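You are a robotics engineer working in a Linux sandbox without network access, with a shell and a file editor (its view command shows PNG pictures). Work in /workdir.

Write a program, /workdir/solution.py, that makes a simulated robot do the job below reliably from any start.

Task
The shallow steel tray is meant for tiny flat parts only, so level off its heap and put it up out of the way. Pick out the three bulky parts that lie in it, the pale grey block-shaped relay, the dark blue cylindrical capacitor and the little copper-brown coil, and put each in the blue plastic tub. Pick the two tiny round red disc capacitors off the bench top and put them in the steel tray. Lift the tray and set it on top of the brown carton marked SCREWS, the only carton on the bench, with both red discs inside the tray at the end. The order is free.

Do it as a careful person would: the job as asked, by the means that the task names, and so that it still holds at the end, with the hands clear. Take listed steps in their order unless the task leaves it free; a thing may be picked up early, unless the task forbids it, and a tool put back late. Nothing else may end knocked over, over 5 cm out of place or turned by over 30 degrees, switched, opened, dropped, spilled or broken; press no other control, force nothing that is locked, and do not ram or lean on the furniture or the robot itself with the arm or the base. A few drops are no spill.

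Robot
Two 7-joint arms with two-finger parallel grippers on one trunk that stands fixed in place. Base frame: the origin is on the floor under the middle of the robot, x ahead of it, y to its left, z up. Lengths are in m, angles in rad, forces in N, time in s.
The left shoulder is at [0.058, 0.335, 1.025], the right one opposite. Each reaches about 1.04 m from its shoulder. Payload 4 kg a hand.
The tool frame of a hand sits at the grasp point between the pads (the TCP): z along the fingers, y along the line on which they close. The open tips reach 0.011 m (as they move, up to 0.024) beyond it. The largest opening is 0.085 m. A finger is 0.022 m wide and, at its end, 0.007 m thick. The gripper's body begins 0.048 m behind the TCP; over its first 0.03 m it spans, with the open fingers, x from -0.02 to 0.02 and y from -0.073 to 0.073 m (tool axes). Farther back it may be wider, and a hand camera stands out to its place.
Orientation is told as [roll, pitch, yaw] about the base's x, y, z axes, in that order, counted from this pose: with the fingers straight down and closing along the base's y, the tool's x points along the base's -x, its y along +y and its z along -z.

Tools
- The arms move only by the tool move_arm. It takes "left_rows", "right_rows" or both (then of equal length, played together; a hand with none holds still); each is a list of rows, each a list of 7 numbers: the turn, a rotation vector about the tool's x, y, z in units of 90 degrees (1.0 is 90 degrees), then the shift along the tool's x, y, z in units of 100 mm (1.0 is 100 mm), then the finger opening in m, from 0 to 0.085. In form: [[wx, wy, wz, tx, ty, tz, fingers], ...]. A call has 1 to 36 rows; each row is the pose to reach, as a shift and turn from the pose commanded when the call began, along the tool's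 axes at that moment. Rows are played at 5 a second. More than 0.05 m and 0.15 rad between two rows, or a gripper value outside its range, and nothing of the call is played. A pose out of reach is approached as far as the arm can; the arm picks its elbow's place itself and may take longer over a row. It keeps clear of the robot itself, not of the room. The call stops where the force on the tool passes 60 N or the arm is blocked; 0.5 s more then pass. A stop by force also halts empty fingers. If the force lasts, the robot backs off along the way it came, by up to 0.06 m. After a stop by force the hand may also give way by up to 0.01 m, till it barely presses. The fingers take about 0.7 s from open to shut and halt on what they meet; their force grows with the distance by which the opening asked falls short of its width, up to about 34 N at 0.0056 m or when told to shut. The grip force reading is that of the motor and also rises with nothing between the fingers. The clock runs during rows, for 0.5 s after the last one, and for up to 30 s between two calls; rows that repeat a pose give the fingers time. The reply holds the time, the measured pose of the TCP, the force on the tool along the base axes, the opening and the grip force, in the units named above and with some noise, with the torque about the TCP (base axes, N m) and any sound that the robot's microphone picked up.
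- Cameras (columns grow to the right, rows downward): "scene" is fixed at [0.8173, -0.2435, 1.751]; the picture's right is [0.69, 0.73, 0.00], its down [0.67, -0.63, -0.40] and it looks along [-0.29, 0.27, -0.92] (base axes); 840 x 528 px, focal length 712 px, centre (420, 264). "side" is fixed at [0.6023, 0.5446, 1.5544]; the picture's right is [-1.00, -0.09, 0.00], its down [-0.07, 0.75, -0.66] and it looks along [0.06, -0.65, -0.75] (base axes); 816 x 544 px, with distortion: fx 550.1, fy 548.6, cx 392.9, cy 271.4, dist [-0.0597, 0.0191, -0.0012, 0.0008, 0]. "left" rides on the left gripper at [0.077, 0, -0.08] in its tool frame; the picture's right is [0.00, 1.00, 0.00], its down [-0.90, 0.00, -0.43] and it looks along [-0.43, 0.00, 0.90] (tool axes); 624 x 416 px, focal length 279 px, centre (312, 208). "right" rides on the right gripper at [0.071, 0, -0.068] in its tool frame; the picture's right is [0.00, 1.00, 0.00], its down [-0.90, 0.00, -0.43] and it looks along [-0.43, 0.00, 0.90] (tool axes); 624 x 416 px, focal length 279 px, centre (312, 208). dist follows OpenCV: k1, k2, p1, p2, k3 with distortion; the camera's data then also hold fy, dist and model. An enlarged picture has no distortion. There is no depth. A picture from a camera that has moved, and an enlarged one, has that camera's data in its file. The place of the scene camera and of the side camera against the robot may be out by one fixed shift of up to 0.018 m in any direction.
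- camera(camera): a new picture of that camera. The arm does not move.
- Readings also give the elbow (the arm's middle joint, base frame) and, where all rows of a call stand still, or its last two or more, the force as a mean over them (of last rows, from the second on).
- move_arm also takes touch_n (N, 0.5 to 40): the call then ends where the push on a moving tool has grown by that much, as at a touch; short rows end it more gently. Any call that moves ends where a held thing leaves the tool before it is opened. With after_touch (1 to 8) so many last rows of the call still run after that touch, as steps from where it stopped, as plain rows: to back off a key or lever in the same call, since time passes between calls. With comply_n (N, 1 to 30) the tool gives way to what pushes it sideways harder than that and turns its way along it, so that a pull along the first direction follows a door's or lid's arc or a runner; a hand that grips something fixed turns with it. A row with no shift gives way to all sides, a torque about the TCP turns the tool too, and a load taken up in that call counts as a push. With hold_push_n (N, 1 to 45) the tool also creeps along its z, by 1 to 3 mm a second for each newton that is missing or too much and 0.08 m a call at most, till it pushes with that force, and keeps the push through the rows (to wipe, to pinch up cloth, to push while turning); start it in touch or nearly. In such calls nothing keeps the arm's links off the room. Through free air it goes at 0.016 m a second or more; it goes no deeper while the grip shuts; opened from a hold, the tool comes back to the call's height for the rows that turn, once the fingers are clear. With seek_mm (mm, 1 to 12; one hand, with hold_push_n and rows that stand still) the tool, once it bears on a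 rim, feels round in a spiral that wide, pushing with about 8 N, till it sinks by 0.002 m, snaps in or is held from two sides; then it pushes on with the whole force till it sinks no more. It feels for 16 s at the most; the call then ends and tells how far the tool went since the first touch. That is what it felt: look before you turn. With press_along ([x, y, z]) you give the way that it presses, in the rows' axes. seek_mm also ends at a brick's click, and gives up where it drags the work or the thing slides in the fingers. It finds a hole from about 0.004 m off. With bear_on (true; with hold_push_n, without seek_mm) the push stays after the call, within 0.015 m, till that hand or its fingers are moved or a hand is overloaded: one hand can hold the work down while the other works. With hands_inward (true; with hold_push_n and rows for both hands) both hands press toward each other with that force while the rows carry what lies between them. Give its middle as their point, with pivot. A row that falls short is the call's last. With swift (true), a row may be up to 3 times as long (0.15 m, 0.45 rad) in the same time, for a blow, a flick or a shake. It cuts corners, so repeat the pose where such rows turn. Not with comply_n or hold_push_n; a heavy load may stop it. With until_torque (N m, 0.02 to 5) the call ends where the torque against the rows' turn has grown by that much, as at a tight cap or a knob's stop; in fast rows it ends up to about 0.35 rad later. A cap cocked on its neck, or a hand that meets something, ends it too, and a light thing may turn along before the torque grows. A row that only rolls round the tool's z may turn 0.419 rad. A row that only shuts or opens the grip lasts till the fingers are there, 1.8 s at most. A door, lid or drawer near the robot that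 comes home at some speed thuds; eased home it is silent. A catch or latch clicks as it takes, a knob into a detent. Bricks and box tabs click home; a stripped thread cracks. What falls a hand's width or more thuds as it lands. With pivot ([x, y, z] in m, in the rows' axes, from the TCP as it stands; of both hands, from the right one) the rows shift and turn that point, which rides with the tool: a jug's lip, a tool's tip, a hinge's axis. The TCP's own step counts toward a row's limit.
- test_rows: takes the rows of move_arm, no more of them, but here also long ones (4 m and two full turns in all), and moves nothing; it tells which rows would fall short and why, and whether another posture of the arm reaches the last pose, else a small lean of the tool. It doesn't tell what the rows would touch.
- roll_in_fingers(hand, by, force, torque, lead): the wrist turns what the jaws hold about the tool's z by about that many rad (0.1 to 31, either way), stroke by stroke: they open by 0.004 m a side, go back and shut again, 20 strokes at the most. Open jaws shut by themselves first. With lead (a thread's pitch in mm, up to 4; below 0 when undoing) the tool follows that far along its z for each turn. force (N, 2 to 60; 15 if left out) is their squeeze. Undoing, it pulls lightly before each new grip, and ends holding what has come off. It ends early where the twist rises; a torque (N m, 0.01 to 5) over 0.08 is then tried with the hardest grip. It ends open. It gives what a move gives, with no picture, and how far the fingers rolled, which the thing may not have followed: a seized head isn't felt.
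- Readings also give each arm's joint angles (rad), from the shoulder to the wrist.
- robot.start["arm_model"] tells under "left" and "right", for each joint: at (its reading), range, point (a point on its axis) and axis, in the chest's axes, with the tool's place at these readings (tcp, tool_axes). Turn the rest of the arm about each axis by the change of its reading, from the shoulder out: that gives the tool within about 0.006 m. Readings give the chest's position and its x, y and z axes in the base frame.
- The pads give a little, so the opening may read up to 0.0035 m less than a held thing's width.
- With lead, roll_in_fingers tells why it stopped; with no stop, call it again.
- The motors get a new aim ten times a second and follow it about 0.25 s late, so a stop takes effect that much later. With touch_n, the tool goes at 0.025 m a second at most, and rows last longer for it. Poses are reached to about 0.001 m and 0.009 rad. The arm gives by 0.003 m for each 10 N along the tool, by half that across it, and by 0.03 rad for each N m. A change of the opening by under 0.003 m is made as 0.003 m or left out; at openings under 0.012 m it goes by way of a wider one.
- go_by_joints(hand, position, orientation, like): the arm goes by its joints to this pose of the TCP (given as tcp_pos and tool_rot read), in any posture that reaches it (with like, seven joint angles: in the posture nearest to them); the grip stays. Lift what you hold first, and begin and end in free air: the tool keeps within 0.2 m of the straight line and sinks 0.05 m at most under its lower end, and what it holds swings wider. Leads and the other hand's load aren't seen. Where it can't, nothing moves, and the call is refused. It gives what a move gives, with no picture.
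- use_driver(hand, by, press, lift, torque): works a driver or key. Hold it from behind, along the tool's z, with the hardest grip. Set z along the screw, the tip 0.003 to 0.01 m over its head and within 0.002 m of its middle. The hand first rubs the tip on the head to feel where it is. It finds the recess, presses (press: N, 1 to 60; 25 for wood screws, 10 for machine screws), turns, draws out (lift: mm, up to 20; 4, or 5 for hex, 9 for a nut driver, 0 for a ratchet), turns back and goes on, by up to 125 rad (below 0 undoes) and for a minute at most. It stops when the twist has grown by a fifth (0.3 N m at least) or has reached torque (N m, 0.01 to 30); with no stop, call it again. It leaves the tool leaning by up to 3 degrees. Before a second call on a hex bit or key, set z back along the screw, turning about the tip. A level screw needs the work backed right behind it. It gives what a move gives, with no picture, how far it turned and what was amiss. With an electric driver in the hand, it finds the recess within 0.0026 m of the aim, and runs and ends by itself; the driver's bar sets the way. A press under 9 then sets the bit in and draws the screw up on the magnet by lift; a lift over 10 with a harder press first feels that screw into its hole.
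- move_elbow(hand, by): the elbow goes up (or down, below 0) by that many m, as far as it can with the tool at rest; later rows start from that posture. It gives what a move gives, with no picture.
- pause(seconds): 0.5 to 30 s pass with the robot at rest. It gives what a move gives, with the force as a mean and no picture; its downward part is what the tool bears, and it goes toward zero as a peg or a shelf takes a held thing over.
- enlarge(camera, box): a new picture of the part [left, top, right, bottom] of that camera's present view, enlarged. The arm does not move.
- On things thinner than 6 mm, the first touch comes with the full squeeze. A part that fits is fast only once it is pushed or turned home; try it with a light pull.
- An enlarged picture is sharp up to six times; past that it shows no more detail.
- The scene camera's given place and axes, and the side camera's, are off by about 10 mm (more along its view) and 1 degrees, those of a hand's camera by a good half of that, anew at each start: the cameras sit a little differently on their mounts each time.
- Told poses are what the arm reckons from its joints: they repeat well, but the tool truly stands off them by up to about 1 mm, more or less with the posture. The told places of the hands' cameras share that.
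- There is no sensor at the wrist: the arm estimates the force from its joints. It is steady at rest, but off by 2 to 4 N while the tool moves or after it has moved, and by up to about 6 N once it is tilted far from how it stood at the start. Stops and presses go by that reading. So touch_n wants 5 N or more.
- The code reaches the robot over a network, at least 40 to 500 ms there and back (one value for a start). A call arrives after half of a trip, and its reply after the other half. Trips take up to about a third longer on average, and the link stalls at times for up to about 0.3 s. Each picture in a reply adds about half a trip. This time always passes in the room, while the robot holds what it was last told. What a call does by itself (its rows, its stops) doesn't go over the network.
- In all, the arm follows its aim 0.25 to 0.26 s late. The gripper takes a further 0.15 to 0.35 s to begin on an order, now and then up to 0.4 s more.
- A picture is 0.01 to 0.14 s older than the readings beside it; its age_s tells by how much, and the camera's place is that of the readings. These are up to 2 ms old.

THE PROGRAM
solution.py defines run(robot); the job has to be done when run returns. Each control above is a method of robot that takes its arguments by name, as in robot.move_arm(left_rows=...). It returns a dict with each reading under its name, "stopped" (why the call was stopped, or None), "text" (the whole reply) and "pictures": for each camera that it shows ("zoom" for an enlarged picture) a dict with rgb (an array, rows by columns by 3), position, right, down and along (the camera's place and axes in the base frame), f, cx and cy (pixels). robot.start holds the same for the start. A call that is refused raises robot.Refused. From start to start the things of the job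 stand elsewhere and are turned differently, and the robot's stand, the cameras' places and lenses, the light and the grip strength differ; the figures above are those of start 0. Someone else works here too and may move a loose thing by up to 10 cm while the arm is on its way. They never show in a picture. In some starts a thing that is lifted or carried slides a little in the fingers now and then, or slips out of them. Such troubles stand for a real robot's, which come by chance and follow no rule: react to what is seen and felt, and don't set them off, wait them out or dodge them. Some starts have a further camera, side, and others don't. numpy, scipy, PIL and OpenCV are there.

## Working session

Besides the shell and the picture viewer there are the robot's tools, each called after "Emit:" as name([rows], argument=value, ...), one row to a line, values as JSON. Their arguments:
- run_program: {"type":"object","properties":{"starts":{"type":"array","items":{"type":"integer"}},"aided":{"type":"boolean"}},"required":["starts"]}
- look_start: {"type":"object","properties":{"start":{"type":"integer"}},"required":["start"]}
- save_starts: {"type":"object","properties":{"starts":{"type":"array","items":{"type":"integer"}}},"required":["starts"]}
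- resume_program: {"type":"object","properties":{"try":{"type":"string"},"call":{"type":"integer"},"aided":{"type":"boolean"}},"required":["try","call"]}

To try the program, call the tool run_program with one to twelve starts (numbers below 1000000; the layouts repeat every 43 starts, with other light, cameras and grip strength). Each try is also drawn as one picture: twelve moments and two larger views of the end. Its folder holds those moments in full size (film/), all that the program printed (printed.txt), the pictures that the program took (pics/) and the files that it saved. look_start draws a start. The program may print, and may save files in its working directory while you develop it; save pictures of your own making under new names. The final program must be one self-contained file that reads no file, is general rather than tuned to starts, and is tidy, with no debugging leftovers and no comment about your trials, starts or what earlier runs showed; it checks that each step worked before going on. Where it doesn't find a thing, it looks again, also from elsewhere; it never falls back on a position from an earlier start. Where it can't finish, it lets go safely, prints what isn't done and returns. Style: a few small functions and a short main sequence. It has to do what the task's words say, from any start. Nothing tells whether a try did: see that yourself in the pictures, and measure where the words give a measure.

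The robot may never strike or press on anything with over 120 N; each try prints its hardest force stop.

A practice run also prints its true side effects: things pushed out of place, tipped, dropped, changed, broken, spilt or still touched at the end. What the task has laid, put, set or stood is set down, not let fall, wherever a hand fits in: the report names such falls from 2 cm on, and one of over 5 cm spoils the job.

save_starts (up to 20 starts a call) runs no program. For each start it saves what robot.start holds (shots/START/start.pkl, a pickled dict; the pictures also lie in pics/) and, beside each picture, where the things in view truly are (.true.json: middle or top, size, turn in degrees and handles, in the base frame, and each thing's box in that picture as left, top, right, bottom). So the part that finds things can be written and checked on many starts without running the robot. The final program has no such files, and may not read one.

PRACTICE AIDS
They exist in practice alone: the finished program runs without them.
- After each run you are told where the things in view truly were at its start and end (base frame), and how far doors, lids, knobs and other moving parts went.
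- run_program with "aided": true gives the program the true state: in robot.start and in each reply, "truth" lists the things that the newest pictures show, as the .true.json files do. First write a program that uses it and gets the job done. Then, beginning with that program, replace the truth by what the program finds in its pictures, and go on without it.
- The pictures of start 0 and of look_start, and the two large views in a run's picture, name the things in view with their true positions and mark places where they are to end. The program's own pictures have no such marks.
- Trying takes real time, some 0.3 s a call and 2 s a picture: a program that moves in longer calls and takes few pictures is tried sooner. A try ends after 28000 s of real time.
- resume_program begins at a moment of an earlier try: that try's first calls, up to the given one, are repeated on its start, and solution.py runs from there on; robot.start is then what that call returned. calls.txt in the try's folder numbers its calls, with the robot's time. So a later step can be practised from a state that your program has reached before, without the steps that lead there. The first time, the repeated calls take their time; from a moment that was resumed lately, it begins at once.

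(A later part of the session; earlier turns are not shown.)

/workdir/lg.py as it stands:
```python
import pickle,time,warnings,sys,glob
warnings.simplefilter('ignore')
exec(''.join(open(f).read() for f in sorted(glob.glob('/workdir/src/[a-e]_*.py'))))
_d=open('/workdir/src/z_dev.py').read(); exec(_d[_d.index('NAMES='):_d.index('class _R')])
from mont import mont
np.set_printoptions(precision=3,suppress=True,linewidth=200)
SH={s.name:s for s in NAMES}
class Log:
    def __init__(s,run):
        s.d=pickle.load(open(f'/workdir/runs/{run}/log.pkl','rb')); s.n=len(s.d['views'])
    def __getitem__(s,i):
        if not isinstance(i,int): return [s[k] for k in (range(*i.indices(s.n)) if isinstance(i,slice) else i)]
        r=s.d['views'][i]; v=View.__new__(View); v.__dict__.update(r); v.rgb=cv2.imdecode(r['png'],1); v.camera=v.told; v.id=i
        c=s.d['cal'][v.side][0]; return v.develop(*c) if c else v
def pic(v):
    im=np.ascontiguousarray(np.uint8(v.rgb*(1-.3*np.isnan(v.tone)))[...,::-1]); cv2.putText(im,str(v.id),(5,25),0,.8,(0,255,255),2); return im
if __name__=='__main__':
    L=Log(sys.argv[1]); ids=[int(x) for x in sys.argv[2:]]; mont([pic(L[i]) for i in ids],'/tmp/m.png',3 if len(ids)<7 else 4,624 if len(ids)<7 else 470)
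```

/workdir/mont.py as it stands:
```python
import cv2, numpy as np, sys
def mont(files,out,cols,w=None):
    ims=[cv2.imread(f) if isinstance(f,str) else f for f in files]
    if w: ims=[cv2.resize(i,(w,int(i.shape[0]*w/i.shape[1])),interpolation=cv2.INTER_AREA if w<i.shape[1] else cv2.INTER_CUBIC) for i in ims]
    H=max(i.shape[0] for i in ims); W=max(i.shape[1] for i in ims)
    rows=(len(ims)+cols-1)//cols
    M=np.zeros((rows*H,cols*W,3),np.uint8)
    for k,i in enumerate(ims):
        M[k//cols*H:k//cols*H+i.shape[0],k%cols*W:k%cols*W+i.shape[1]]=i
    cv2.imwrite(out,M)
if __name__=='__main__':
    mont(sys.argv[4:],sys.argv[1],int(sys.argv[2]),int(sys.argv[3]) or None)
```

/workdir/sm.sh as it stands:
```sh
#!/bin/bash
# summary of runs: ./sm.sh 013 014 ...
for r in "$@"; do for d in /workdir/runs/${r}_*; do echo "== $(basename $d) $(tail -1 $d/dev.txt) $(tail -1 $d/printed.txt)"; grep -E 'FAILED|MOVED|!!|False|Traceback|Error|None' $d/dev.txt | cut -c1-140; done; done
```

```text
truly, at the end (base frame, m): relay middle [0.624, -0.119, 0.775], turned -109.0 degrees; blue parts tub middle [0.6, -0.125, 0.78], turned -180.0 degrees; capacitor middle [0.586, -0.133, 0.771], turned 81.0 degrees; choke coil middle [0.572, -0.12, 0.77], turned -100.0 degrees; disc capacitor middle [0.816, 0.335, 0.762], turned -90.0 degrees; parts tray middle [0.681, -0.01, 0.77], turned 175.0 degrees; disc capacitor middle [0.798, 0.405, 0.762], turned 100.0 degrees; spares box middle [0.6, -0.286, 0.805], turned 174.0 degrees; black plug adapter middle [0.514, 0.401, 0.812], turned -120.0 degrees; orange iron plug middle [0.54, 0.434, 0.808], turned -120.0 degrees; middle socket switch middle [0.546, 0.383, 0.798], turned to -10.0 degrees (shut -10.0, open 10.0); far socket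 switch middle [0.523, 0.345, 0.798], turned to -10.0 degrees (shut -10.0, open 10.0); near socket switch middle [0.567, 0.419, 0.798], turned to -10.0 degrees (shut -10.0, open 10.0); extension board middle [0.529, 0.392, 0.778], turned -120.0 degrees; soldering iron middle [0.571, 0.349, 0.773], turned -123.0 degrees; silver capacitor middle [0.629, 0.388, 0.767], turned -150.0 degrees
truly, parts that move: far socket switch turns from -10 (shut) to 10 (open) degrees: -10 at the start, -10 to -10 on the way, -10 at the end; middle socket switch turns from -10 (shut) to 10 (open) degrees: -10 at the start, -10 to -10 on the way, -10 at the end; near socket switch turns from -10 (shut) to 10 (open) degrees: -10 at the start, -10 to -10 on the way, -10 at the end; sprung battery contact slides from 0 (shut) to 4 (open) mm: -0 at the start, -0 to -0 on the way, -0 at the end; black test button slides from 0 (shut) to 1 (open) mm: -0 at the start, -0 to -0 on the way, -0 at the end; tester switch turns from -10 (shut) to 10 (open) degrees: -10 at the start, -10 to -10 on the way, -10 at the end; mains switch turns from -10 (shut) to 10 (open) degrees: 10 at the start, 10 to 10 on the way, 10 at the end; red slider slides from 0 (shut) to 12 (open) mm: -0 at the start, -0 to -0 on the way, -0 at the end
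The robot refused a call: row 1 steps farther than a row can; nothing moved
Not done: both discs in the tray, tray on the carton

start 66: the program ran to its end; ended at 750 s after 511 calls; force stops 0; side effects: none; picture: runs/021_start66/film.png
truly, at the start (base frame, m): relay middle [0.77, 0.04, 0.775], turned 180.0 degrees; blue parts tub middle [0.65, -0.075, 0.78], turned 180.0 degrees; capacitor middle [0.692, 0.044, 0.771], turned -90.0 degrees; choke coil middle [0.734, 0.038, 0.77], turned 180.0 degrees; disc capacitor middle [0.865, 0.327, 0.762], turned 103.0 degrees; parts tray middle [0.73, 0.04, 0.77], turned 175.0 degrees; disc capacitor middle [0.829, 0.186, 0.762], turned 74.0 degrees; spares box middle [0.694, -0.239, 0.805], turned -177.0 degrees; iron rest middle [0.615, 0.17, 0.782], turned -92.0 degrees; far socket switch middle [0.573, 0.395, 0.798], turned to -10.0 degrees (shut -10.0, open 10.0); heat sink middle [0.624, 0.334, 0.775], turned -130.0 degrees; black plug adapter middle [0.564, 0.451, 0.812], turned -120.0 degrees; middle socket switch middle [0.596, 0.433, 0.798], turned to -10.0 degrees (shut -10.0, open 10.0); extension board middle [0.579, 0.442, 0.778], turned -120.0 degrees; AV line tester middle [0.73, 0.2, 0.777], turned -176.0 degrees; orange iron plug middle [0.59, 0.484, 0.808], turned -120.0 degrees
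truly, at the end (base frame, m): relay middle [0.681, -0.074, 0.775], turned -108.0 degrees; blue parts tub middle [0.654, -0.074, 0.78], turned 180.0 degrees; capacitor middle [0.648, -0.076, 0.773], turned -180.0 degrees; choke coil middle [0.618, -0.076, 0.77], turned -170.0 degrees; disc capacitor middle [0.866, 0.327, 0.762], turned 83.0 degrees; parts tray middle [0.7, -0.24, 0.86], turned -167.0 degrees; disc capacitor middle [0.699, -0.244, 0.856], turned -82.0 degrees; spares box middle [0.694, -0.239, 0.805], turned -177.0 degrees; black plug adapter middle [0.564, 0.451, 0.812], turned -120.0 degrees; orange iron plug middle [0.59, 0.484, 0.808], turned -120.0 degrees; far socket switch middle [0.573, 0.395, 0.798], turned to -10.0 degrees (shut -10.0, open 10.0); middle socket switch middle [0.596, 0.433, 0.798], turned to -10.0 degrees (shut -10.0, open 10.0); extension board middle [0.579, 0.442, 0.778], turned -120.0 degrees; near socket switch middle [0.617, 0.469, 0.798], turned to -10.0 degrees (shut -10.0, open 10.0); soldering iron middle [0.621, 0.399, 0.773], turned -123.0 degrees; heat sink middle [0.624, 0.334, 0.775], turned -130.0 degrees
truly, parts that move: far socket switch turns from -10 (shut) to 10 (open) degrees: -10 at the start, -10 to -10 on the way, -10 at the end; middle socket switch turns from -10 (shut) to 10 (open) degrees: -10 at the start, -10 to -10 on the way, -10 at the end; near socket switch turns from -10 (shut) to 10 (open) degrees: -10 at the start, -10 to -10 on the way, -10 at the end; sprung battery contact slides from 0 (shut) to 4 (open) mm: -0 at the start, -0 to -0 on the way, -0 at the end; black test button slides from 0 (shut) to 1 (open) mm: -0 at the start, -0 to -0 on the way, -0 at the end; mains switch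 turns from -10 (shut) to 10 (open) degrees: 10 at the start, 10 to 10 on the way, 10 at the end; tester switch turns from -10 (shut) to 10 (open) degrees: -10 at the start, -10 to -10 on the way, -10 at the end; red slider slides from 0 (shut) to 12 (open) mm: -0 at the start, -0 to -0 on the way, -0 at the end
Not done: both discs in the tray

start 80: the program ran to its end; ended at 607 s after 353 calls; force stops 0; side effects: none; picture: runs/021_start80/film.png
truly, at the start (base frame, m): relay middle [0.72, -0.06, 0.775], turned 180.0 degrees; blue parts tub middle [0.585, -0.213, 0.78], turned -116.0 degrees; capacitor middle [0.642, -0.056, 0.771], turned -90.0 degrees; choke coil middle [0.684, -0.062, 0.77], turned 180.0 degrees; disc capacitor middle [0.824, 0.278, 0.762], turned 80.0 degrees; parts tray middle [0.68, -0.06, 0.77], turned 175.0 degrees; disc capacitor middle [0.749, 0.201, 0.762], turned 176.0 degrees; spares box middle [0.813, -0.261, 0.805], turned -106.0 degrees; far socket switch middle [0.523, 0.295, 0.798], turned to -10.0 degrees (shut -10.0, open 10.0); iron rest middle [0.565, 0.07, 0.782], turned -92.0 degrees; heat sink middle [0.574, 0.234, 0.775], turned -130.0 degrees; black plug adapter middle [0.514, 0.351, 0.812], turned -120.0 degrees; middle socket switch middle [0.545, 0.333, 0.798], turned to -10.0 degrees (shut -10.0, open 10.0); AV line tester middle [0.68, 0.1, 0.777], turned -176.0 degrees; tester switch middle [0.715, 0.112, 0.795], turned to -10.0 degrees (shut -10.0, open 10.0); screw middle [0.623, 0.265, 0.762], turned 130.0 degrees
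truly, at the end (base frame, m): relay middle [0.574, -0.234, 0.775], turned 153.0 degrees; blue parts tub middle [0.586, -0.212, 0.78], turned -116.0 degrees; capacitor middle [0.586, -0.194, 0.771], turned -65.0 degrees; choke coil middle [0.605, -0.172, 0.77], turned -115.0 degrees; disc capacitor middle [0.822, -0.262, 0.856], turned -24.0 degrees; parts tray middle [0.819, -0.261, 0.86], turned -177.0 degrees; disc capacitor middle [0.788, -0.232, 0.856], turned 160.0 degrees; spares box middle [0.813, -0.261, 0.805], turned -106.0 degrees; black plug adapter middle [0.514, 0.351, 0.812], turned -120.0 degrees; orange iron plug middle [0.54, 0.384, 0.808], turned -120.0 degrees; near socket switch middle [0.567, 0.369, 0.798], turned to -10.0 degrees (shut -10.0, open 10.0); middle socket switch middle [0.545, 0.333, 0.798], turned to -10.0 degrees (shut -10.0, open 10.0); extension board middle [0.529, 0.342, 0.778], turned -120.0 degrees; far socket switch middle [0.523, 0.295, 0.798], turned to -10.0 degrees (shut -10.0, open 10.0); soldering iron middle [0.571, 0.299, 0.773], turned -123.0 degrees; insulated spade terminal middle [0.629, 0.361, 0.763], turned -110.0 degrees
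truly, parts that move: far socket switch turns from -10 (shut) to 10 (open) degrees: -10 at the start, -10 to -10 on the way, -10 at the end; middle socket switch turns from -10 (shut) to 10 (open) degrees: -10 at the start, -10 to -10 on the way, -10 at the end; tester switch turns from -10 (shut) to 10 (open) degrees: -10 at the start, -10 to -10 on the way, -10 at the end; near socket switch turns from -10 (shut) to 10 (open) degrees: -10 at the start, -10 to -10 on the way, -10 at the end; sprung battery contact slides from 0 (shut) to 4 (open) mm: -0 at the start, -0 to -0 on the way, -0 at the end; black test button slides from 0 (shut) to 1 (open) mm: -0 at the start, -0 to -0 on the way, -0 at the end; mains switch turns from -10 (shut) to 10 (open) degrees: 10 at the start, 10 to 10 on the way, 10 at the end; red slider slides from 0 (shut) to 12 (open) mm: -0 at the start, -0 to -0 on the way, -0 at the end
All done.

start 84: the program ran to its end; ended at 441 s after 276 calls; force stops 0; side effects: none; picture: runs/021_start84/film.png
truly, at the start (base frame, m): relay middle [0.77, 0.04, 0.775], turned 180.0 degrees; blue parts tub middle [0.614, -0.187, 0.78], turned -68.0 degrees; capacitor middle [0.692, 0.044, 0.771], turned -90.0 degrees; choke coil middle [0.734, 0.038, 0.77], turned 180.0 degrees; disc capacitor middle [0.877, 0.306, 0.762], turned 99.0 degrees; parts tray middle [0.73, 0.04, 0.77], turned 175.0 degrees; disc capacitor middle [0.842, 0.439, 0.762], turned -58.0 degrees; spares box middle [0.802, -0.238, 0.805], turned 113.0 degrees; far socket switch middle [0.573, 0.395, 0.798], turned to -10.0 degrees (shut -10.0, open 10.0); black plug adapter middle [0.564, 0.451, 0.812], turned -120.0 degrees; iron rest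 middle [0.615, 0.17, 0.782], turned -92.0 degrees; heat sink middle [0.624, 0.334, 0.775], turned -130.0 degrees; middle socket switch middle [0.596, 0.433, 0.798], turned to -10.0 degrees (shut -10.0, open 10.0); extension board middle [0.579, 0.442, 0.778], turned -120.0 degrees; orange iron plug middle [0.59, 0.484, 0.808], turned -120.0 degrees; near socket switch middle [0.617, 0.469, 0.798], turned to -10.0 degrees (shut -10.0, open 10.0)
truly, at the end (base frame, m): relay middle [0.625, -0.208, 0.775], turned -159.0 degrees; blue parts tub middle [0.615, -0.187, 0.78], turned -68.0 degrees; capacitor middle [0.604, -0.17, 0.771], turned -145.0 degrees; choke coil middle [0.597, -0.144, 0.77], turned -68.0 degrees; disc capacitor middle [0.804, -0.243, 0.856], turned -109.0 degrees; parts tray middle [0.806, -0.239, 0.86], turned -177.0 degrees; disc capacitor middle [0.781, -0.241, 0.856], turned -25.0 degrees; spares box middle [0.802, -0.238, 0.805], turned 113.0 degrees; black plug adapter middle [0.564, 0.451, 0.812], turned -120.0 degrees; orange iron plug middle [0.59, 0.484, 0.808], turned -120.0 degrees; far socket switch middle [0.573, 0.395, 0.798], turned to -10.0 degrees (shut -10.0, open 10.0); middle socket switch middle [0.596, 0.433, 0.798], turned to -10.0 degrees (shut -10.0, open 10.0); extension board middle [0.579, 0.442, 0.778], turned -120.0 degrees; near socket switch middle [0.617, 0.469, 0.798], turned to -10.0 degrees (shut -10.0, open 10.0); soldering iron middle [0.621, 0.399, 0.773], turned -123.0 degrees; heat sink middle [0.624, 0.334, 0.775], turned -130.0 degrees
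truly, parts that move: far socket switch turns from -10 (shut) to 10 (open) degrees: -10 at the start, -10 to -10 on the way, -10 at the end; middle socket switch turns from -10 (shut) to 10 (open) degrees: -10 at the start, -10 to -10 on the way, -10 at the end; near socket switch turns from -10 (shut) to 10 (open) degrees: -10 at the start, -10 to -10 on the way, -10 at the end; sprung battery contact slides from 0 (shut) to 4 (open) mm: -0 at the start, -0 to -0 on the way, -0 at the end; black test button slides from 0 (shut) to 1 (open) mm: -0 at the start, -0 to -0 on the way, -0 at the end; mains switch turns from -10 (shut) to 10 (open) degrees: 10 at the start, 10 to 10 on the way, 10 at the end; tester switch turns from -10 (shut) to 10 (open) degrees: -10 at the start, -10 to -10 on the way, -10 at the end; red slider slides from 0 (shut) to 12 (open) mm: -0 at the start, -0 to -0 on the way, -0 at the end
All done.

start 82: the program ran to its end; ended at 411 s after 251 calls; force stops 0; side effects: none; picture: runs/021_start82/film.png
truly, at the start (base frame, m): relay middle [0.72, 0.04, 0.775], turned 180.0 degrees; blue parts tub middle [0.58, -0.107, 0.78], turned -50.0 degrees; capacitor middle [0.642, 0.044, 0.771], turned -90.0 degrees; choke coil middle [0.684, 0.038, 0.77], turned 180.0 degrees; disc capacitor middle [0.772, 0.293, 0.762], turned 158.0 degrees; parts tray middle [0.68, 0.04, 0.77], turned 175.0 degrees; disc capacitor middle [0.787, 0.159, 0.762], turned -91.0 degrees; spares box middle [0.824, -0.149, 0.805], turned -7.0 degrees; far socket switch middle [0.523, 0.395, 0.798], turned to -10.0 degrees (shut -10.0, open 10.0); black plug adapter middle [0.514, 0.451, 0.812], turned -120.0 degrees; middle socket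 switch middle [0.546, 0.433, 0.798], turned to -10.0 degrees (shut -10.0, open 10.0); heat sink middle [0.574, 0.334, 0.775], turned -130.0 degrees; orange iron plug middle [0.54, 0.484, 0.808], turned -120.0 degrees; near socket switch middle [0.567, 0.469, 0.798], turned to -10.0 degrees (shut -10.0, open 10.0); extension board middle [0.529, 0.442, 0.778], turned -120.0 degrees; soldering iron middle [0.571, 0.399, 0.773], turned -123.0 degrees
truly, at the end (base frame, m): relay middle [0.603, -0.12, 0.775], turned -150.0 degrees; blue parts tub middle [0.581, -0.107, 0.78], turned -50.0 degrees; capacitor middle [0.567, -0.098, 0.771], turned -161.0 degrees; choke coil middle [0.558, -0.08, 0.77], turned 140.0 degrees; disc capacitor middle [0.794, -0.164, 0.856], turned -97.0 degrees; parts tray middle [0.825, -0.153, 0.86], turned -167.0 degrees; disc capacitor middle [0.831, -0.153, 0.856], turned -9.0 degrees; spares box middle [0.824, -0.149, 0.805], turned -7.0 degrees; black plug adapter middle [0.514, 0.451, 0.812], turned -120.0 degrees; orange iron plug middle [0.54, 0.484, 0.808], turned -120.0 degrees; far socket switch middle [0.523, 0.395, 0.798], turned to -10.0 degrees (shut -10.0, open 10.0); middle socket switch middle [0.546, 0.433, 0.798], turned to -10.0 degrees (shut -10.0, open 10.0); near socket switch middle [0.567, 0.469, 0.798], turned to -10.0 degrees (shut -10.0, open 10.0); extension board middle [0.529, 0.442, 0.778], turned -120.0 degrees; soldering iron middle [0.571, 0.399, 0.773], turned -123.0 degrees; heat sink middle [0.574, 0.334, 0.775], turned -130.0 degrees
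truly, parts that move: far socket switch turns from -10 (shut) to 10 (open) degrees: -10 at the start, -10 to -10 on the way, -10 at the end; middle socket switch turns from -10 (shut) to 10 (open) degrees: -10 at the start, -10 to -10 on the way, -10 at the end; near socket switch turns from -10 (shut) to 10 (open) degrees: -10 at the start, -10 to -10 on the way, -10 at the end; sprung battery contact slides from 0 (shut) to 4 (open) mm: -0 at the start, -0 to -0 on the way, -0 at the end; black test button slides from 0 (shut) to 1 (open) mm: -0 at the start, -0 to -0 on the way, -0 at the end; mains switch turns from -10 (shut) to 10 (open) degrees: 10 at the start, 10 to 10 on the way, 10 at the end; tester switch turns from -10 (shut) to 10 (open) degrees: -10 at the start, -10 to -10 on the way, -10 at the end; red slider slides from 0 (shut) to 12 (open) mm: -0 at the start, -0 to -0 on the way, -0 at the end
All done.

start 45: the program ran to its end; ended at 375 s after 233 calls; force stops 0; side effects: none; picture: runs/021_start45/film.png
truly, at the start (base frame, m): relay middle [0.72, 0.04, 0.775], turned 180.0 degrees; blue parts tub middle [0.6, -0.075, 0.78], turned 180.0 degrees; capacitor middle [0.642, 0.044, 0.771], turned -90.0 degrees; choke coil middle [0.684, 0.038, 0.77], turned 180.0 degrees; disc capacitor middle [0.806, 0.315, 0.762], turned 18.0 degrees; parts tray middle [0.68, 0.04, 0.77], turned 175.0 degrees; disc capacitor middle [0.704, 0.132, 0.762], turned 133.0 degrees; spares box middle [0.597, -0.233, 0.805], turned -117.0 degrees; far socket switch middle [0.523, 0.395, 0.798], turned to -10.0 degrees (shut -10.0, open 10.0); black plug adapter middle [0.514, 0.451, 0.812], turned -120.0 degrees; middle socket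 switch middle [0.546, 0.433, 0.798], turned to -10.0 degrees (shut -10.0, open 10.0); heat sink middle [0.574, 0.334, 0.775], turned -130.0 degrees; iron rest middle [0.565, 0.17, 0.782], turned -92.0 degrees; orange iron plug middle [0.54, 0.484, 0.808], turned -120.0 degrees; extension board middle [0.529, 0.442, 0.778], turned -120.0 degrees; near socket switch middle [0.567, 0.469, 0.798], turned to -10.0 degrees (shut -10.0, open 10.0)
truly, at the end (base frame, m): relay middle [0.624, -0.07, 0.775], turned -110.0 degrees; blue parts tub middle [0.601, -0.074, 0.78], turned 180.0 degrees; capacitor middle [0.59, -0.077, 0.771], turned -117.0 degrees; choke coil middle [0.571, -0.066, 0.77], turned -100.0 degrees; disc capacitor middle [0.573, -0.242, 0.856], turned -3.0 degrees; parts tray middle [0.598, -0.234, 0.86], turned -167.0 degrees; disc capacitor middle [0.593, -0.236, 0.856], turned 173.0 degrees; spares box middle [0.597, -0.233, 0.805], turned -117.0 degrees; black plug adapter middle [0.514, 0.451, 0.812], turned -120.0 degrees; orange iron plug middle [0.54, 0.484, 0.808], turned -120.0 degrees; far socket switch middle [0.523, 0.395, 0.798], turned to -10.0 degrees (shut -10.0, open 10.0); middle socket switch middle [0.546, 0.433, 0.798], turned to -10.0 degrees (shut -10.0, open 10.0); near socket switch middle [0.567, 0.469, 0.798], turned to -10.0 degrees (shut -10.0, open 10.0); extension board middle [0.529, 0.442, 0.778], turned -120.0 degrees; soldering iron middle [0.571, 0.399, 0.773], turned -123.0 degrees; heat sink middle [0.574, 0.334, 0.775], turned -130.0 degrees
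truly, parts that move: far socket switch turns from -10 (shut) to 10 (open) degrees: -10 at the start, -10 to -10 on the way, -10 at the end; middle socket switch turns from -10 (shut) to 10 (open) degrees: -10 at the start, -10 to -10 on the way, -10 at the end; near socket switch turns from -10 (shut) to 10 (open) degrees: -10 at the start, -10 to -10 on the way, -10 at the end; sprung battery contact slides from 0 (shut) to 4 (open) mm: -0 at the start, -0 to -0 on the way, -0 at the end; black test button slides from 0 (shut) to 1 (open) mm: -0 at the start, -0 to -0 on the way, -0 at the end; mains switch turns from -10 (shut) to 10 (open) degrees: 10 at the start, 10 to 10 on the way, 10 at the end; tester switch turns from -10 (shut) to 10 (open) degrees: -10 at the start, -10 to -10 on the way, -10 at the end; red slider slides from 0 (shut) to 12 (open) mm: -0 at the start, -0 to -0 on the way, -0 at the end
All done.

start 47: the program ran to its end; ended at 752 s after 493 calls; force stops 0; side effects: rosin crumb tipped; rosin crumb was pushed out of place; picture: runs/021_start47/film.png
truly, at the start (base frame, m): relay middle [0.72, -0.06, 0.775], turned 180.0 degrees; blue parts tub middle [0.595, -0.291, 0.78], turned 4.0 degrees; capacitor middle [0.642, -0.056, 0.771], turned -90.0 degrees; choke coil middle [0.684, -0.062, 0.77], turned 180.0 degrees; disc capacitor middle [0.827, 0.256, 0.762], turned -12.0 degrees; parts tray middle [0.68, -0.06, 0.77], turned 175.0 degrees; disc capacitor middle [0.673, 0.357, 0.762], turned -100.0 degrees; spares box middle [0.819, -0.279, 0.805], turned -126.0 degrees; far socket switch middle [0.523, 0.295, 0.798], turned to -10.0 degrees (shut -10.0, open 10.0); black plug adapter middle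 [0.514, 0.351, 0.812], turned -120.0 degrees; middle socket switch middle [0.545, 0.333, 0.798], turned to -10.0 degrees (shut -10.0, open 10.0); heat sink middle [0.574, 0.234, 0.775], turned -130.0 degrees; iron rest middle [0.565, 0.07, 0.782], turned -92.0 degrees; orange iron plug middle [0.54, 0.384, 0.808], turned -120.0 degrees; extension board middle [0.529, 0.342, 0.778], turned -120.0 degrees; near socket switch middle [0.567, 0.369, 0.798], turned to -10.0 degrees (shut -10.0, open 10.0)
truly, at the end (base frame, m): relay middle [0.62, -0.282, 0.775], turned -107.0 degrees; blue parts tub middle [0.596, -0.291, 0.78], turned 4.0 degrees; capacitor middle [0.588, -0.3, 0.771], turned -116.0 degrees; choke coil middle [0.565, -0.293, 0.77], turned -175.0 degrees; disc capacitor middle [0.866, 0.3, 0.762], turned 61.0 degrees; parts tray middle [0.821, -0.279, 0.86], turned -175.0 degrees; disc capacitor middle [0.817, -0.276, 0.856], turned 153.0 degrees; spares box middle [0.819, -0.279, 0.805], turned -126.0 degrees; black plug adapter middle [0.514, 0.351, 0.812], turned -120.0 degrees; orange iron plug middle [0.54, 0.384, 0.808], turned -120.0 degrees; near socket switch middle [0.567, 0.369, 0.798], turned to -10.0 degrees (shut -10.0, open 10.0); middle socket switch middle [0.545, 0.333, 0.798], turned to -10.0 degrees (shut -10.0, open 10.0); extension board middle [0.529, 0.342, 0.778], turned -120.0 degrees; far socket switch middle [0.523, 0.295, 0.798], turned to -10.0 degrees (shut -10.0, open 10.0); soldering iron middle [0.571, 0.299, 0.773], turned -123.0 degrees; insulated spade terminal middle [0.629, 0.361, 0.763], turned -110.0 degrees
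truly, parts that move: far socket switch turns from -10 (shut) to 10 (open) degrees: -10 at the start, -10 to -10 on the way, -10 at the end; middle socket switch turns from -10 (shut) to 10 (open) degrees: -10 at the start, -10 to -10 on the way, -10 at the end; near socket switch turns from -10 (shut) to 10 (open) degrees: -10 at the start, -10 to -10 on the way, -10 at the end; sprung battery contact slides from 0 (shut) to 4 (open) mm: -0 at the start, -0 to -0 on the way, -0 at the end; black test button slides from 0 (shut) to 1 (open) mm: -0 at the start, -0 to -0 on the way, -0 at the end; tester switch turns from -10 (shut) to 10 (open) degrees: -10 at the start, -10 to -10 on the way, -10 at the end; mains switch turns from -10 (shut) to 10 (open) degrees: 10 at the start, 10 to 10 on the way, 10 at the end; red slider slides from 0 (shut) to 12 (open) mm: -0 at the start, -0 to -0 on the way, -0 at the end
Not done: both discs in the tray

start 48: the program did not end by itself; ended at 323 s after 203 calls; force stops 0; side effects: none; picture: runs/021_start48/film.png
truly, at the start (base frame, m): relay middle [0.72, -0.01, 0.775], turned 180.0 degrees; blue parts tub middle [0.575, -0.207, 0.78], turned 18.0 degrees; capacitor middle [0.642, -0.006, 0.771], turned -90.0 degrees; choke coil middle [0.684, -0.012, 0.77], turned 180.0 degrees; disc capacitor middle [0.75, 0.089, 0.762], turned 45.0 degrees; parts tray middle [0.68, -0.01, 0.77], turned 175.0 degrees; disc capacitor middle [0.801, 0.384, 0.762], turned -93.0 degrees; spares box middle [0.821, -0.225, 0.805], turned 128.0 degrees; far socket switch middle [0.523, 0.345, 0.798], turned to -10.0 degrees (shut -10.0, open 10.0); black plug adapter middle [0.514, 0.401, 0.812],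 turned -120.0 degrees; middle socket switch middle [0.546, 0.383, 0.798], turned to -10.0 degrees (shut -10.0, open 10.0); heat sink middle [0.574, 0.284, 0.775], turned -130.0 degrees; orange iron plug middle [0.54, 0.434, 0.808], turned -120.0 degrees; extension board middle [0.529, 0.392, 0.778], turned -120.0 degrees; near socket switch middle [0.567, 0.419, 0.798], turned to -10.0 degrees (shut -10.0, open 10.0); iron rest middle [0.565, 0.12, 0.782], turned -92.0 degrees
truly, at the end (base frame, m): relay middle [0.606, -0.203, 0.775], turned 112.0 degrees; blue parts tub middle [0.576, -0.207, 0.78], turned 18.0 degrees; capacitor middle [0.572, -0.209, 0.771], turned -152.0 degrees; choke coil middle [0.541, -0.216, 0.77], turned -160.0 degrees; disc capacitor middle [0.75, 0.089, 0.762], turned 45.0 degrees; parts tray middle [0.679, -0.014, 0.77], turned 173.0 degrees; disc capacitor middle [0.675, -0.011, 0.766], turned 151.0 degrees; spares box middle [0.821, -0.225, 0.805], turned 128.0 degrees; iron rest middle [0.565, 0.12, 0.782], turned -92.0 degrees; AV line tester middle [0.68, 0.15, 0.777], turned -176.0 degrees; tester switch middle [0.715, 0.162, 0.795], turned to -10.0 degrees (shut -10.0, open 10.0); sprung battery contact middle [0.792, 0.009, 0.785], slid to -0.0 (shut 0.0, open 0.004); battery checker middle [0.82, 0.03, 0.775], turned -8.0 degrees; black test button middle [0.848, 0.047, 0.78], slid to -0.0 (shut 0.0, open 0.001); brass wool tip cleaner middle [0.785, 0.19, 0.773], turned 180.0 degrees; heat sink middle [0.574, 0.284, 0.775], turned -130.0 degrees
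truly, parts that move: far socket switch turns from -10 (shut) to 10 (open) degrees: -10 at the start, -10 to -10 on the way, -10 at the end; middle socket switch turns from -10 (shut) to 10 (open) degrees: -10 at the start, -10 to -10 on the way, -10 at the end; near socket switch turns from -10 (shut) to 10 (open) degrees: -10 at the start, -10 to -10 on the way, -10 at the end; sprung battery contact slides from 0 (shut) to 4 (open) mm: -0 at the start, -0 to -0 on the way, -0 at the end; black test button slides from 0 (shut) to 1 (open) mm: -0 at the start, -0 to -0 on the way, -0 at the end; tester switch turns from -10 (shut) to 10 (open) degrees: -10 at the start, -10 to -10 on the way, -10 at the end; mains switch turns from -10 (shut) to 10 (open) degrees: 10 at the start, 10 to 10 on the way, 10 at the end; red slider slides from 0 (shut) to 12 (open) mm: -0 at the start, -0 to -0 on the way, -0 at the end

start 49: the program ran to its end; ended at 410 s after 232 calls; force stops 0; side effects: none; picture: runs/021_start49/film.png
truly, at the start (base frame, m): relay middle [0.72, 0.04, 0.775], turned 180.0 degrees; blue parts tub middle [0.66, -0.068, 0.78], turned 2.0 degrees; capacitor middle [0.642, 0.044, 0.771], turned -90.0 degrees; choke coil middle [0.684, 0.038, 0.77], turned 180.0 degrees; disc capacitor middle [0.724, 0.123, 0.762], turned 112.0 degrees; parts tray middle [0.68, 0.04, 0.77], turned 175.0 degrees; disc capacitor middle [0.69, 0.415, 0.762], turned -127.0 degrees; spares box middle [0.724, -0.241, 0.805], turned -76.0 degrees; iron rest middle [0.565, 0.17, 0.782], turned -92.0 degrees; far socket switch middle [0.523, 0.395, 0.798], turned to -10.0 degrees (shut -10.0, open 10.0); heat sink middle [0.574, 0.334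, 0.775], turned -130.0 degrees; AV line tester middle [0.68, 0.2, 0.777], turned -176.0 degrees; tester switch middle [0.715, 0.212, 0.795], turned to -10.0 degrees (shut -10.0, open 10.0); black plug adapter middle [0.514, 0.451, 0.812], turned -120.0 degrees; middle socket switch middle [0.546, 0.433, 0.798], turned to -10.0 degrees (shut -10.0, open 10.0); extension board middle [0.529, 0.442, 0.778], turned -120.0 degrees
truly, at the end (base frame, m): relay middle [0.687, -0.058, 0.775], turned -110.0 degrees; blue parts tub middle [0.661, -0.068, 0.78], turned 2.0 degrees; capacitor middle [0.654, -0.068, 0.771], turned -167.0 degrees; choke coil middle [0.621, -0.069, 0.77], turned -169.0 degrees; disc capacitor middle [0.72, -0.242, 0.856], turned 164.0 degrees; parts tray middle [0.726, -0.241, 0.86], turned -175.0 degrees; disc capacitor middle [0.753, -0.238, 0.856], turned 162.0 degrees; spares box middle [0.724, -0.241, 0.805], turned -76.0 degrees; black plug adapter middle [0.514, 0.451, 0.812], turned -120.0 degrees; orange iron plug middle [0.54, 0.484, 0.808], turned -120.0 degrees; far socket switch middle [0.523, 0.395, 0.798], turned to -10.0 degrees (shut -10.0, open 10.0); middle socket switch middle [0.546, 0.433, 0.798], turned to -10.0 degrees (shut -10.0, open 10.0); near socket switch middle [0.567, 0.469, 0.798], turned to -10.0 degrees (shut -10.0, open 10.0); extension board middle [0.529, 0.442, 0.778], turned -120.0 degrees; soldering iron middle [0.571, 0.399, 0.773], turned -123.0 degrees; heat sink middle [0.574, 0.334, 0.775], turned -130.0 degrees
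truly, parts that move: far socket switch turns from -10 (shut) to 10 (open) degrees: -10 at the start, -10 to -10 on the way, -10 at the end; tester switch turns from -10 (shut) to 10 (open) degrees: -10 at the start, -10 to -10 on the way, -10 at the end; middle socket switch turns from -10 (shut) to 10 (open) degrees: -10 at the start, -10 to -10 on the way, -10 at the end; near socket switch turns from -10 (shut) to 10 (open) degrees: -10 at the start, -10 to -10 on the way, -10 at the end; sprung battery contact slides from 0 (shut) to 4 (open) mm: -0 at the start, -0 to -0 on the way, -0 at the end; black test button slides from 0 (shut) to 1 (open) mm: -0 at the start, -0 to -0 on the way, -0 at the end; mains switch turns from -10 (shut) to 10 (open) degrees: 10 at the start, 10 to 10 on the way, 10 at the end; red slider slides from 0 (shut) to 12 (open) mm: -0 at the start, -0 to -0 on the way, -0 at the end
All done.
```

```bash
cd /workdir; ./sm.sh 021 | grep -v "stopped in row"
```

```text
== 021_start45 real 352 pics 78 All done.
== 021_start47 real 686 pics 145 Not done: both discs in the tray
[150 248s] pick disc FAILED cpu 0.7
[168 278s] pick disc FAILED cpu 0.8
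      !! LOST disc 185 (0.682 0.359 0.798) h-7 l25 r-0 0.0122
[187 306s] pick disc FAILED cpu 0.7
      !! LOST disc 204 (0.682 0.359 0.796) h-3 l23 r0 0.0112
[206 331s] pick disc FAILED cpu 0.6
[224 355s] pick disc FAILED cpu 0.7
      !! LOST disc 241 (0.681 0.370 0.795) h-15 l30 r-0 0.0115
[243 381s] pick disc FAILED cpu 0.7
      !! LOST disc 260 (0.682 0.371 0.794) h-13 l28 r0 0.0115
[262 407s] pick disc FAILED cpu 0.8
[280 432s] pick disc FAILED cpu 0.7
      !! LOST disc 297 (0.686 0.371 0.793) h1 l15 r0 0.0122
[299 457s] pick disc FAILED cpu 0.6
      !! LOST disc 316 (0.682 0.375 0.797) h7 l30 r0 0.0115
[318 482s] pick disc FAILED cpu 0.7
      !! LOST disc 335 (0.684 0.373 0.795) h-78 l20 r-0 0.0061
[337 509s] pick disc FAILED cpu 0.7
      !! LOST disc 385 (0.826 0.257 0.795) h-10 l17 r0 0.0051
[387 590s] pick disc FAILED cpu 0.6
      !! LOST disc 405 (0.814 0.218 0.851) h-2 l12 r-0 0.0051
[413 624s] deliver disc False ======== cpu 14.2
[492 748s] deliver disc False ======== cpu 4.6
== 021_start48 [203 323s] count disc in tray: 1 cpu 0.6 
      !! LOST disc 149 (0.801 0.385 0.799) h75 l30 r0 0.0053
[151 242s] pick disc FAILED cpu 0.7
      !! LOST disc 168 (0.800 0.383 0.797) h-105 l-32 r0 0.0057
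[170 272s] pick disc FAILED cpu 0.7
== 021_start49 real 377 pics 78 All done.
== 021_start59 real 297 pics 53 Not done: both discs in the tray, tray on the carton
      !! 152 ['left hand out of reach, approached as far as the arm can: row 20 (row 20: joint 1 at its end (1 is at the shou']
      !! 154 ['left hand out of reach, approached as far as the arm can: row 1 (row 1: joint 1 at its end (1 is at the should']
      !! 155 ['left hand out of reach, approached as far as the arm can: row 4 (row 4: joint 1 at its end (1 is at the should']
      !! 156 ['left hand out of reach, approached as far as the arm can: row 1 (row 1: joint 1 at its end (1 is at the should']
      !! 157 ['left hand out of reach, approached as far as the arm can: row 1 (row 1: joint 1 at its end (1 is at the should']
== 021_start63 real 660 pics 148 Not done: both discs in the tray
[151 259s] pick disc FAILED cpu 0.7
      !! LOST disc 168 (0.780 0.270 0.800) h-86 l15 r0 0.0052
[170 287s] pick disc FAILED cpu 0.6
      !! LOST disc 187 (0.771 0.267 0.801) h-43 l25 r0 0.0048
[189 316s] pick disc FAILED cpu 0.6
[205 338s] pick disc FAILED cpu 0.7
[221 360s] pick disc FAILED cpu 0.8
[233 378s] confirm disc MOVED 0.90 0.87 cpu 0.0
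[233 378s] pick disc FAILED cpu 0.6
[249 403s] pick disc FAILED cpu 0.6
[265 426s] pick disc FAILED cpu 0.6
[277 444s] confirm disc MOVED 1.03 0.96 cpu 0.0
[277 444s] pick disc FAILED cpu 0.6
[289 463s] confirm disc MOVED 1.01 0.93 cpu 0.0
[289 463s] pick disc FAILED cpu 0.6
[305 488s] pick disc FAILED cpu 0.6
[317 506s] confirm disc MOVED 0.48 0.45 cpu 0.0
[317 506s] pick disc FAILED cpu 0.6
[333 532s] pick disc FAILED cpu 0.7
[345 549s] confirm disc MOVED 0.93 0.87 cpu 0.0
[345 549s] pick disc FAILED cpu 0.7
[345 549s] deliver disc False ======== cpu 11.1
      !! 393 ['heard: click']
[394 626s] confirm disc MOVED 0.73 0.64 cpu 0.0
[394 626s] pick disc FAILED cpu 0.6
      !! 407 ['heard: click']
[410 647s] pick disc FAILED cpu 0.6
[460 725s] deliver disc False ======== cpu 6.5
== 021_start66 real 673 pics 163 Not done: both discs in the tray
      !! LOST disc 150 (0.831 0.183 0.797) h-23 l17 r-0 0.0099
[152 255s] pick disc FAILED cpu 0.7
[168 276s] pick disc FAILED cpu 0.6
[184 297s] pick disc FAILED cpu 0.6
[200 318s] pick disc FAILED cpu 0.7
[216 339s] pick disc FAILED cpu 0.7
[232 359s] pick disc FAILED cpu 0.6
[248 380s] pick disc FAILED cpu 0.7
[264 400s] pick disc FAILED cpu 0.6
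[282 424s] pick disc FAILED cpu 0.6
[300 451s] pick disc FAILED cpu 0.6
[350 542s] pick disc FAILED cpu 0.6
      !! LOST disc 367 (0.864 0.326 0.795) h7 l30 r0 0.0103
[369 570s] pick disc FAILED cpu 0.6
[387 595s] pick disc FAILED cpu 0.6
[387 595s] deliver disc False ======== cpu 12.3
[432 664s] plan_pick disc cost 99.00 None w0.0090+0.0065 spot (-0.001, 0) cpu 0.0
[432 664s] pick disc FAILED cpu 0.6
[438 670s] plan_pick disc cost 99.00 None w0.0090+0.0065 spot (-0.001, 0) cpu 0.0
[438 670s] pick disc FAILED cpu 0.6
[444 676s] plan_pick disc cost 99.00 None w0.0090+0.0065 spot (-0.001, 0) cpu 0.0
[444 676s] pick disc FAILED cpu 0.6
[450 682s] plan_pick disc cost 99.00 None w0.0090+0.0065 spot (-0.001, 0) cpu 0.0
[450 682s] pick disc FAILED cpu 0.6
[456 688s] plan_pick disc cost 99.00 None w0.0090+0.0065 spot (-0.001, 0) cpu 0.0
[456 688s] pick disc FAILED cpu 0.6
[462 694s] plan_pick disc cost 99.00 None w0.0090+0.0065 spot (-0.001, 0) cpu 0.0
[462 694s] pick disc FAILED cpu 0.6
[468 701s] plan_pick disc cost 99.00 None w0.0090+0.0065 spot (-0.001, 0) cpu 0.0
[468 701s] pick disc FAILED cpu 0.6
[474 707s] plan_pick disc cost 99.00 None w0.0090+0.0065 spot (-0.001, 0) cpu 0.0
[474 707s] pick disc FAILED cpu 0.7
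[480 713s] plan_pick disc cost 99.00 None w0.0090+0.0065 spot (-0.001, 0) cpu 0.0
[480 713s] pick disc FAILED cpu 0.6
[486 720s] plan_pick disc cost 99.00 None w0.0090+0.0065 spot (-0.001, 0) cpu 0.0
[486 720s] pick disc FAILED cpu 0.7
[492 726s] plan_pick disc cost 99.00 None w0.0090+0.0065 spot (-0.001, 0) cpu 0.0
[492 726s] pick disc FAILED cpu 0.6
[498 732s] plan_pick disc cost 99.00 None w0.0090+0.0065 spot (-0.001, 0) cpu 0.0
[498 732s] pick disc FAILED cpu 0.6
[504 738s] plan_pick disc cost 99.00 None w0.0090+0.0065 spot (-0.001, 0) cpu 0.0
[504 738s] pick disc FAILED cpu 0.6
[510 744s] plan_pick disc cost 99.00 None w0.0090+0.0065 spot (-0.001, 0) cpu 0.0
[510 744s] pick disc FAILED cpu 0.6
[510 744s] deliver disc False ======== cpu 9.7
== 021_start72 real 519 pics 120 Not done: capacitor in the tub
      !! LOST relay 47 (0.698 -0.236 0.909) h49 l16 r1 0.0
      !! LOST capacitor 132 (0.634 -0.240 0.907) h-28 l22 r4 0.0
      !! 133 ['heard: thud, thud']
[206 335s] deliver capacitor False ======== cpu 8.2
      !! LOST disc 264 (0.756 0.324 0.795) h-22 l28 r0 0.006
[266 435s] pick disc FAILED cpu 0.6
== 021_start74 real 390 pics 81 All done.
== 021_start80 real 544 pics 108 All done.
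[101 173s] confirm capacitor MOVED 0.30 0.24 cpu 0.1
[101 173s] pick capacitor FAILED cpu 1.2
[162 279s] pick disc FAILED cpu 0.6
      !! LOST disc 182 (0.663 -0.047 0.844) h-35 l23 r-0 0.0068
      !! LOST disc 213 (0.822 0.273 0.796) h65 l38 r-0 0.005
[215 368s] pick disc FAILED cpu 0.6
[233 400s] pick disc FAILED cpu 0.6
      !! LOST disc 250 (0.825 0.276 0.797) h61 l35 r-0 0.0065
[252 433s] pick disc FAILED cpu 0.6
[270 464s] pick disc FAILED cpu 0.7
[282 484s] confirm disc MOVED 1.18 1.12 cpu 0.0
[282 484s] pick disc FAILED cpu 0.6
== 021_start82 real 395 pics 82 All done.
      !! LOST disc 179 (0.770 0.291 0.795) h68 l30 r0 0.0116
[181 297s] pick disc FAILED cpu 0.6
== 021_start84 real 417 pics 89 All done.
      !! LOST disc 151 (0.877 0.302 0.849) h6 l20 r-0 0.0115
      !! LOST tray 235 (0.730 0.081 0.807) h-5 l17 r0 0.0
[237 384s] pick tray FAILED cpu 0.4
```

```bash
cd /workdir
cat > dl.sh <<'E'
#!/bin/bash
# disc log of a run
awk '/deliver capacitor/{f=1} f' /workdir/runs/$1/dev.txt | grep -E 'lead_heading|plan_pick disc|touch_down|set_fingers 0.00[0-9]|set_fingers 0.0120|LOST|pick disc|confirm disc|!! [0-9]+ ..(left|right)' | sed -E 's/ cpu .*//; s/^\[([0-9]+) [0-9]+s\]/\1/; s/lead_heading disc //; s/[0-9]+ plan_pick disc cost/|/; s/[0-9]+ touch_down/| T/; s/[0-9]+ set_fingers/|/; s/[0-9]+ confirm disc (.*) [0-9.]+ [0-9.]+/| \1/; s/[0-9]+ pick disc/|/; s/ +!! LOST disc [0-9]+ .*\) .* /| LOST /; s/ r-?0 / /; s/ mm F\[.*, .*, (.*)\]/ F\1/; s/0\.0/./g; s/ 0\.76[0-9]//; s/ 0\.759//; s/spot \((.*), 0\)/s\1/' | awk '/@/{printf "\n"} {printf "%s ",$0} END{print ""}' | cut -c1-230
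E
chmod +x dl.sh; ./dl.sh 021_start47; grep fit_mount runs/021_start47/dev.txt
```

```text
140 1.32 @(0.673 0.361 264) err(-0.7 0.3 4) | 4.50 (0.673 0.359 0.787) h-96 l17 w.090+.065 s0 | [ 0.8 -1. ] | T 0.7 F-0.1 | .060 -> .109 f0 | FAILED 
158 1.32 @(0.674 0.360 268) err(-0.6 0.8 3) | 4.50 (0.674 0.362 0.787) h88 l18 w.090+.065 s0 | [ 0.5 -1. ] | T -0.4 F-1.5 | .060 -> .045 f0 | FAILED 
176 1.33 @(0.682 0.363 268) err(-0.6 0.8 0) | 1.37 (0.681 0.359 0.787) h-7 l25 w.165+.075 s.04 | [0.2 0.2] | T -0.8 F-0.6 | .120 -> .163 f14 | LOST .122 | FAILED 
195 1.32 @(0.681 0.363 272) err(. -. 2) | 3.96 (0.681 0.359 0.787) h-3 l22 w.165+.045 s.04 | [0.2 0.2] | T -0.9 F0.4 | .120 -> .163 f17 | LOST .112 | FAILED 
214 1.33 @(0.681 0.360 272) err(0.3 0.5 1) | 2.66 (0.685 0.357 0.787) h2 l12 w.165+.045 s.04 | [ 0.2 -0.2] | T -0.6 F0.6 | .120 -> .122 f0 | FAILED 
232 1.30 @(0.681 0.366 70) err(-0.4 0.5 0) | 2.14 (0.680 0.370 0.787) h-15 l30 w.165+.075 s.04 | [-0.2  0.8] | T -1.0 F-0.5 | .120 -> .160 f15 | LOST .115 | FAILED 
251 1.30 @(0.681 0.366 72) err(-0.4 0.3 1) | 2.76 (0.681 0.371 0.787) h-13 l28 w.165+.075 s.04 | [0.  0.2] | T -1.2 F0.1 | .120 -> .163 f15 | LOST .115 | FAILED 
270 1.30 @(0.681 0.365 70) err(-0.1 0.2 1) | 3.95 (0.680 0.370 0.787) h-15 l28 w.165+.045 s.04 | [0.  0.5] | T -0.8 F1.6 | .120 -> .125 f0 | FAILED 
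288 1.31 @(0.682 0.375 276) err(-0.4 0.8 1) | 3.77 (0.686 0.371 0.787) h1 l15 w.165+.075 s.04 | [0.5 0. ] | T -0.8 F. | .120 -> .160 f14 | LOST .122 | FAILED 
307 1.32 @(0.684 0.378 282) err(0.3 0.3 0) | 3.82 (0.682 0.374 0.787) h7 l30 w.165+.075 s.04 | [-0.2  0.5] | T -0.5 F1.1 | .120 -> .163 f15 | LOST .115 | FAILED 
326 1.34 @(0.683 0.376 282) err(-0.1 -0.1 -1) | 4.56 (0.683 0.374 0.787) h-78 l20 w.090+.065 s0 | [ 0.5 -0.8] | T 0.4 F1.3 | .060 -> .077 f4 | LOST .061 | FAILED 
345 1.33 @(0.683 0.375 282) err(-0.2 0.8 0) | 4.59 (0.682 0.379 0.787) h102 l12 w.090+.065 s0 | [ 0.8 -1. ] | T -0.1 F-0.1 | .060 -> .090 f12 | HELD .090 | T 1.9 F0.2 
376 1.34 @(0.823 0.257 350) err(-0.1 0.2 2) | .0 (0.825 0.257 0.787) h-10 l17 w.090+.065 s0 | [ 0.2 -0.2] | T -0.6 F0.9 | .060 -> .093 f13 | LOST .051 | FAILED 
395 1.35 @(0.824 0.257 358) err(-0.3 -0.2 1) | 0.55 (0.828 0.257 0.787) h3 l12 w.090+.065 s0 | [ 0.5 -0.5] | T -0.7 F0.9 | .060 -> .093 f14 | HELD .090 | LOST .051 | T 0.3 F-0.6 | .000 -> .029 f39 | T -0.7 F4.4 
[13 25s] fit_mount ([5.9, 0.1, -0.9, 5.1, 4.9, 2.5], 3060, 0.7581) cpu 1.5
[134 219s] fit_mount ([-1.9, -1.4, 2.9, 5.0, -5.4, 9.7], 1480, 0.7608) cpu 1.0
```

```bash
cd /workdir && ids=$(awk '/deliver capacitor/{f=1} f' runs/021_start47/dev.txt | grep -oE 'v[0-9]+\+1 r0.02' | sed -E 's/v([0-9]+).*/\1/' | head -12); python3 lg.py 021_start47 $ids
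```

```text
(no output)
```

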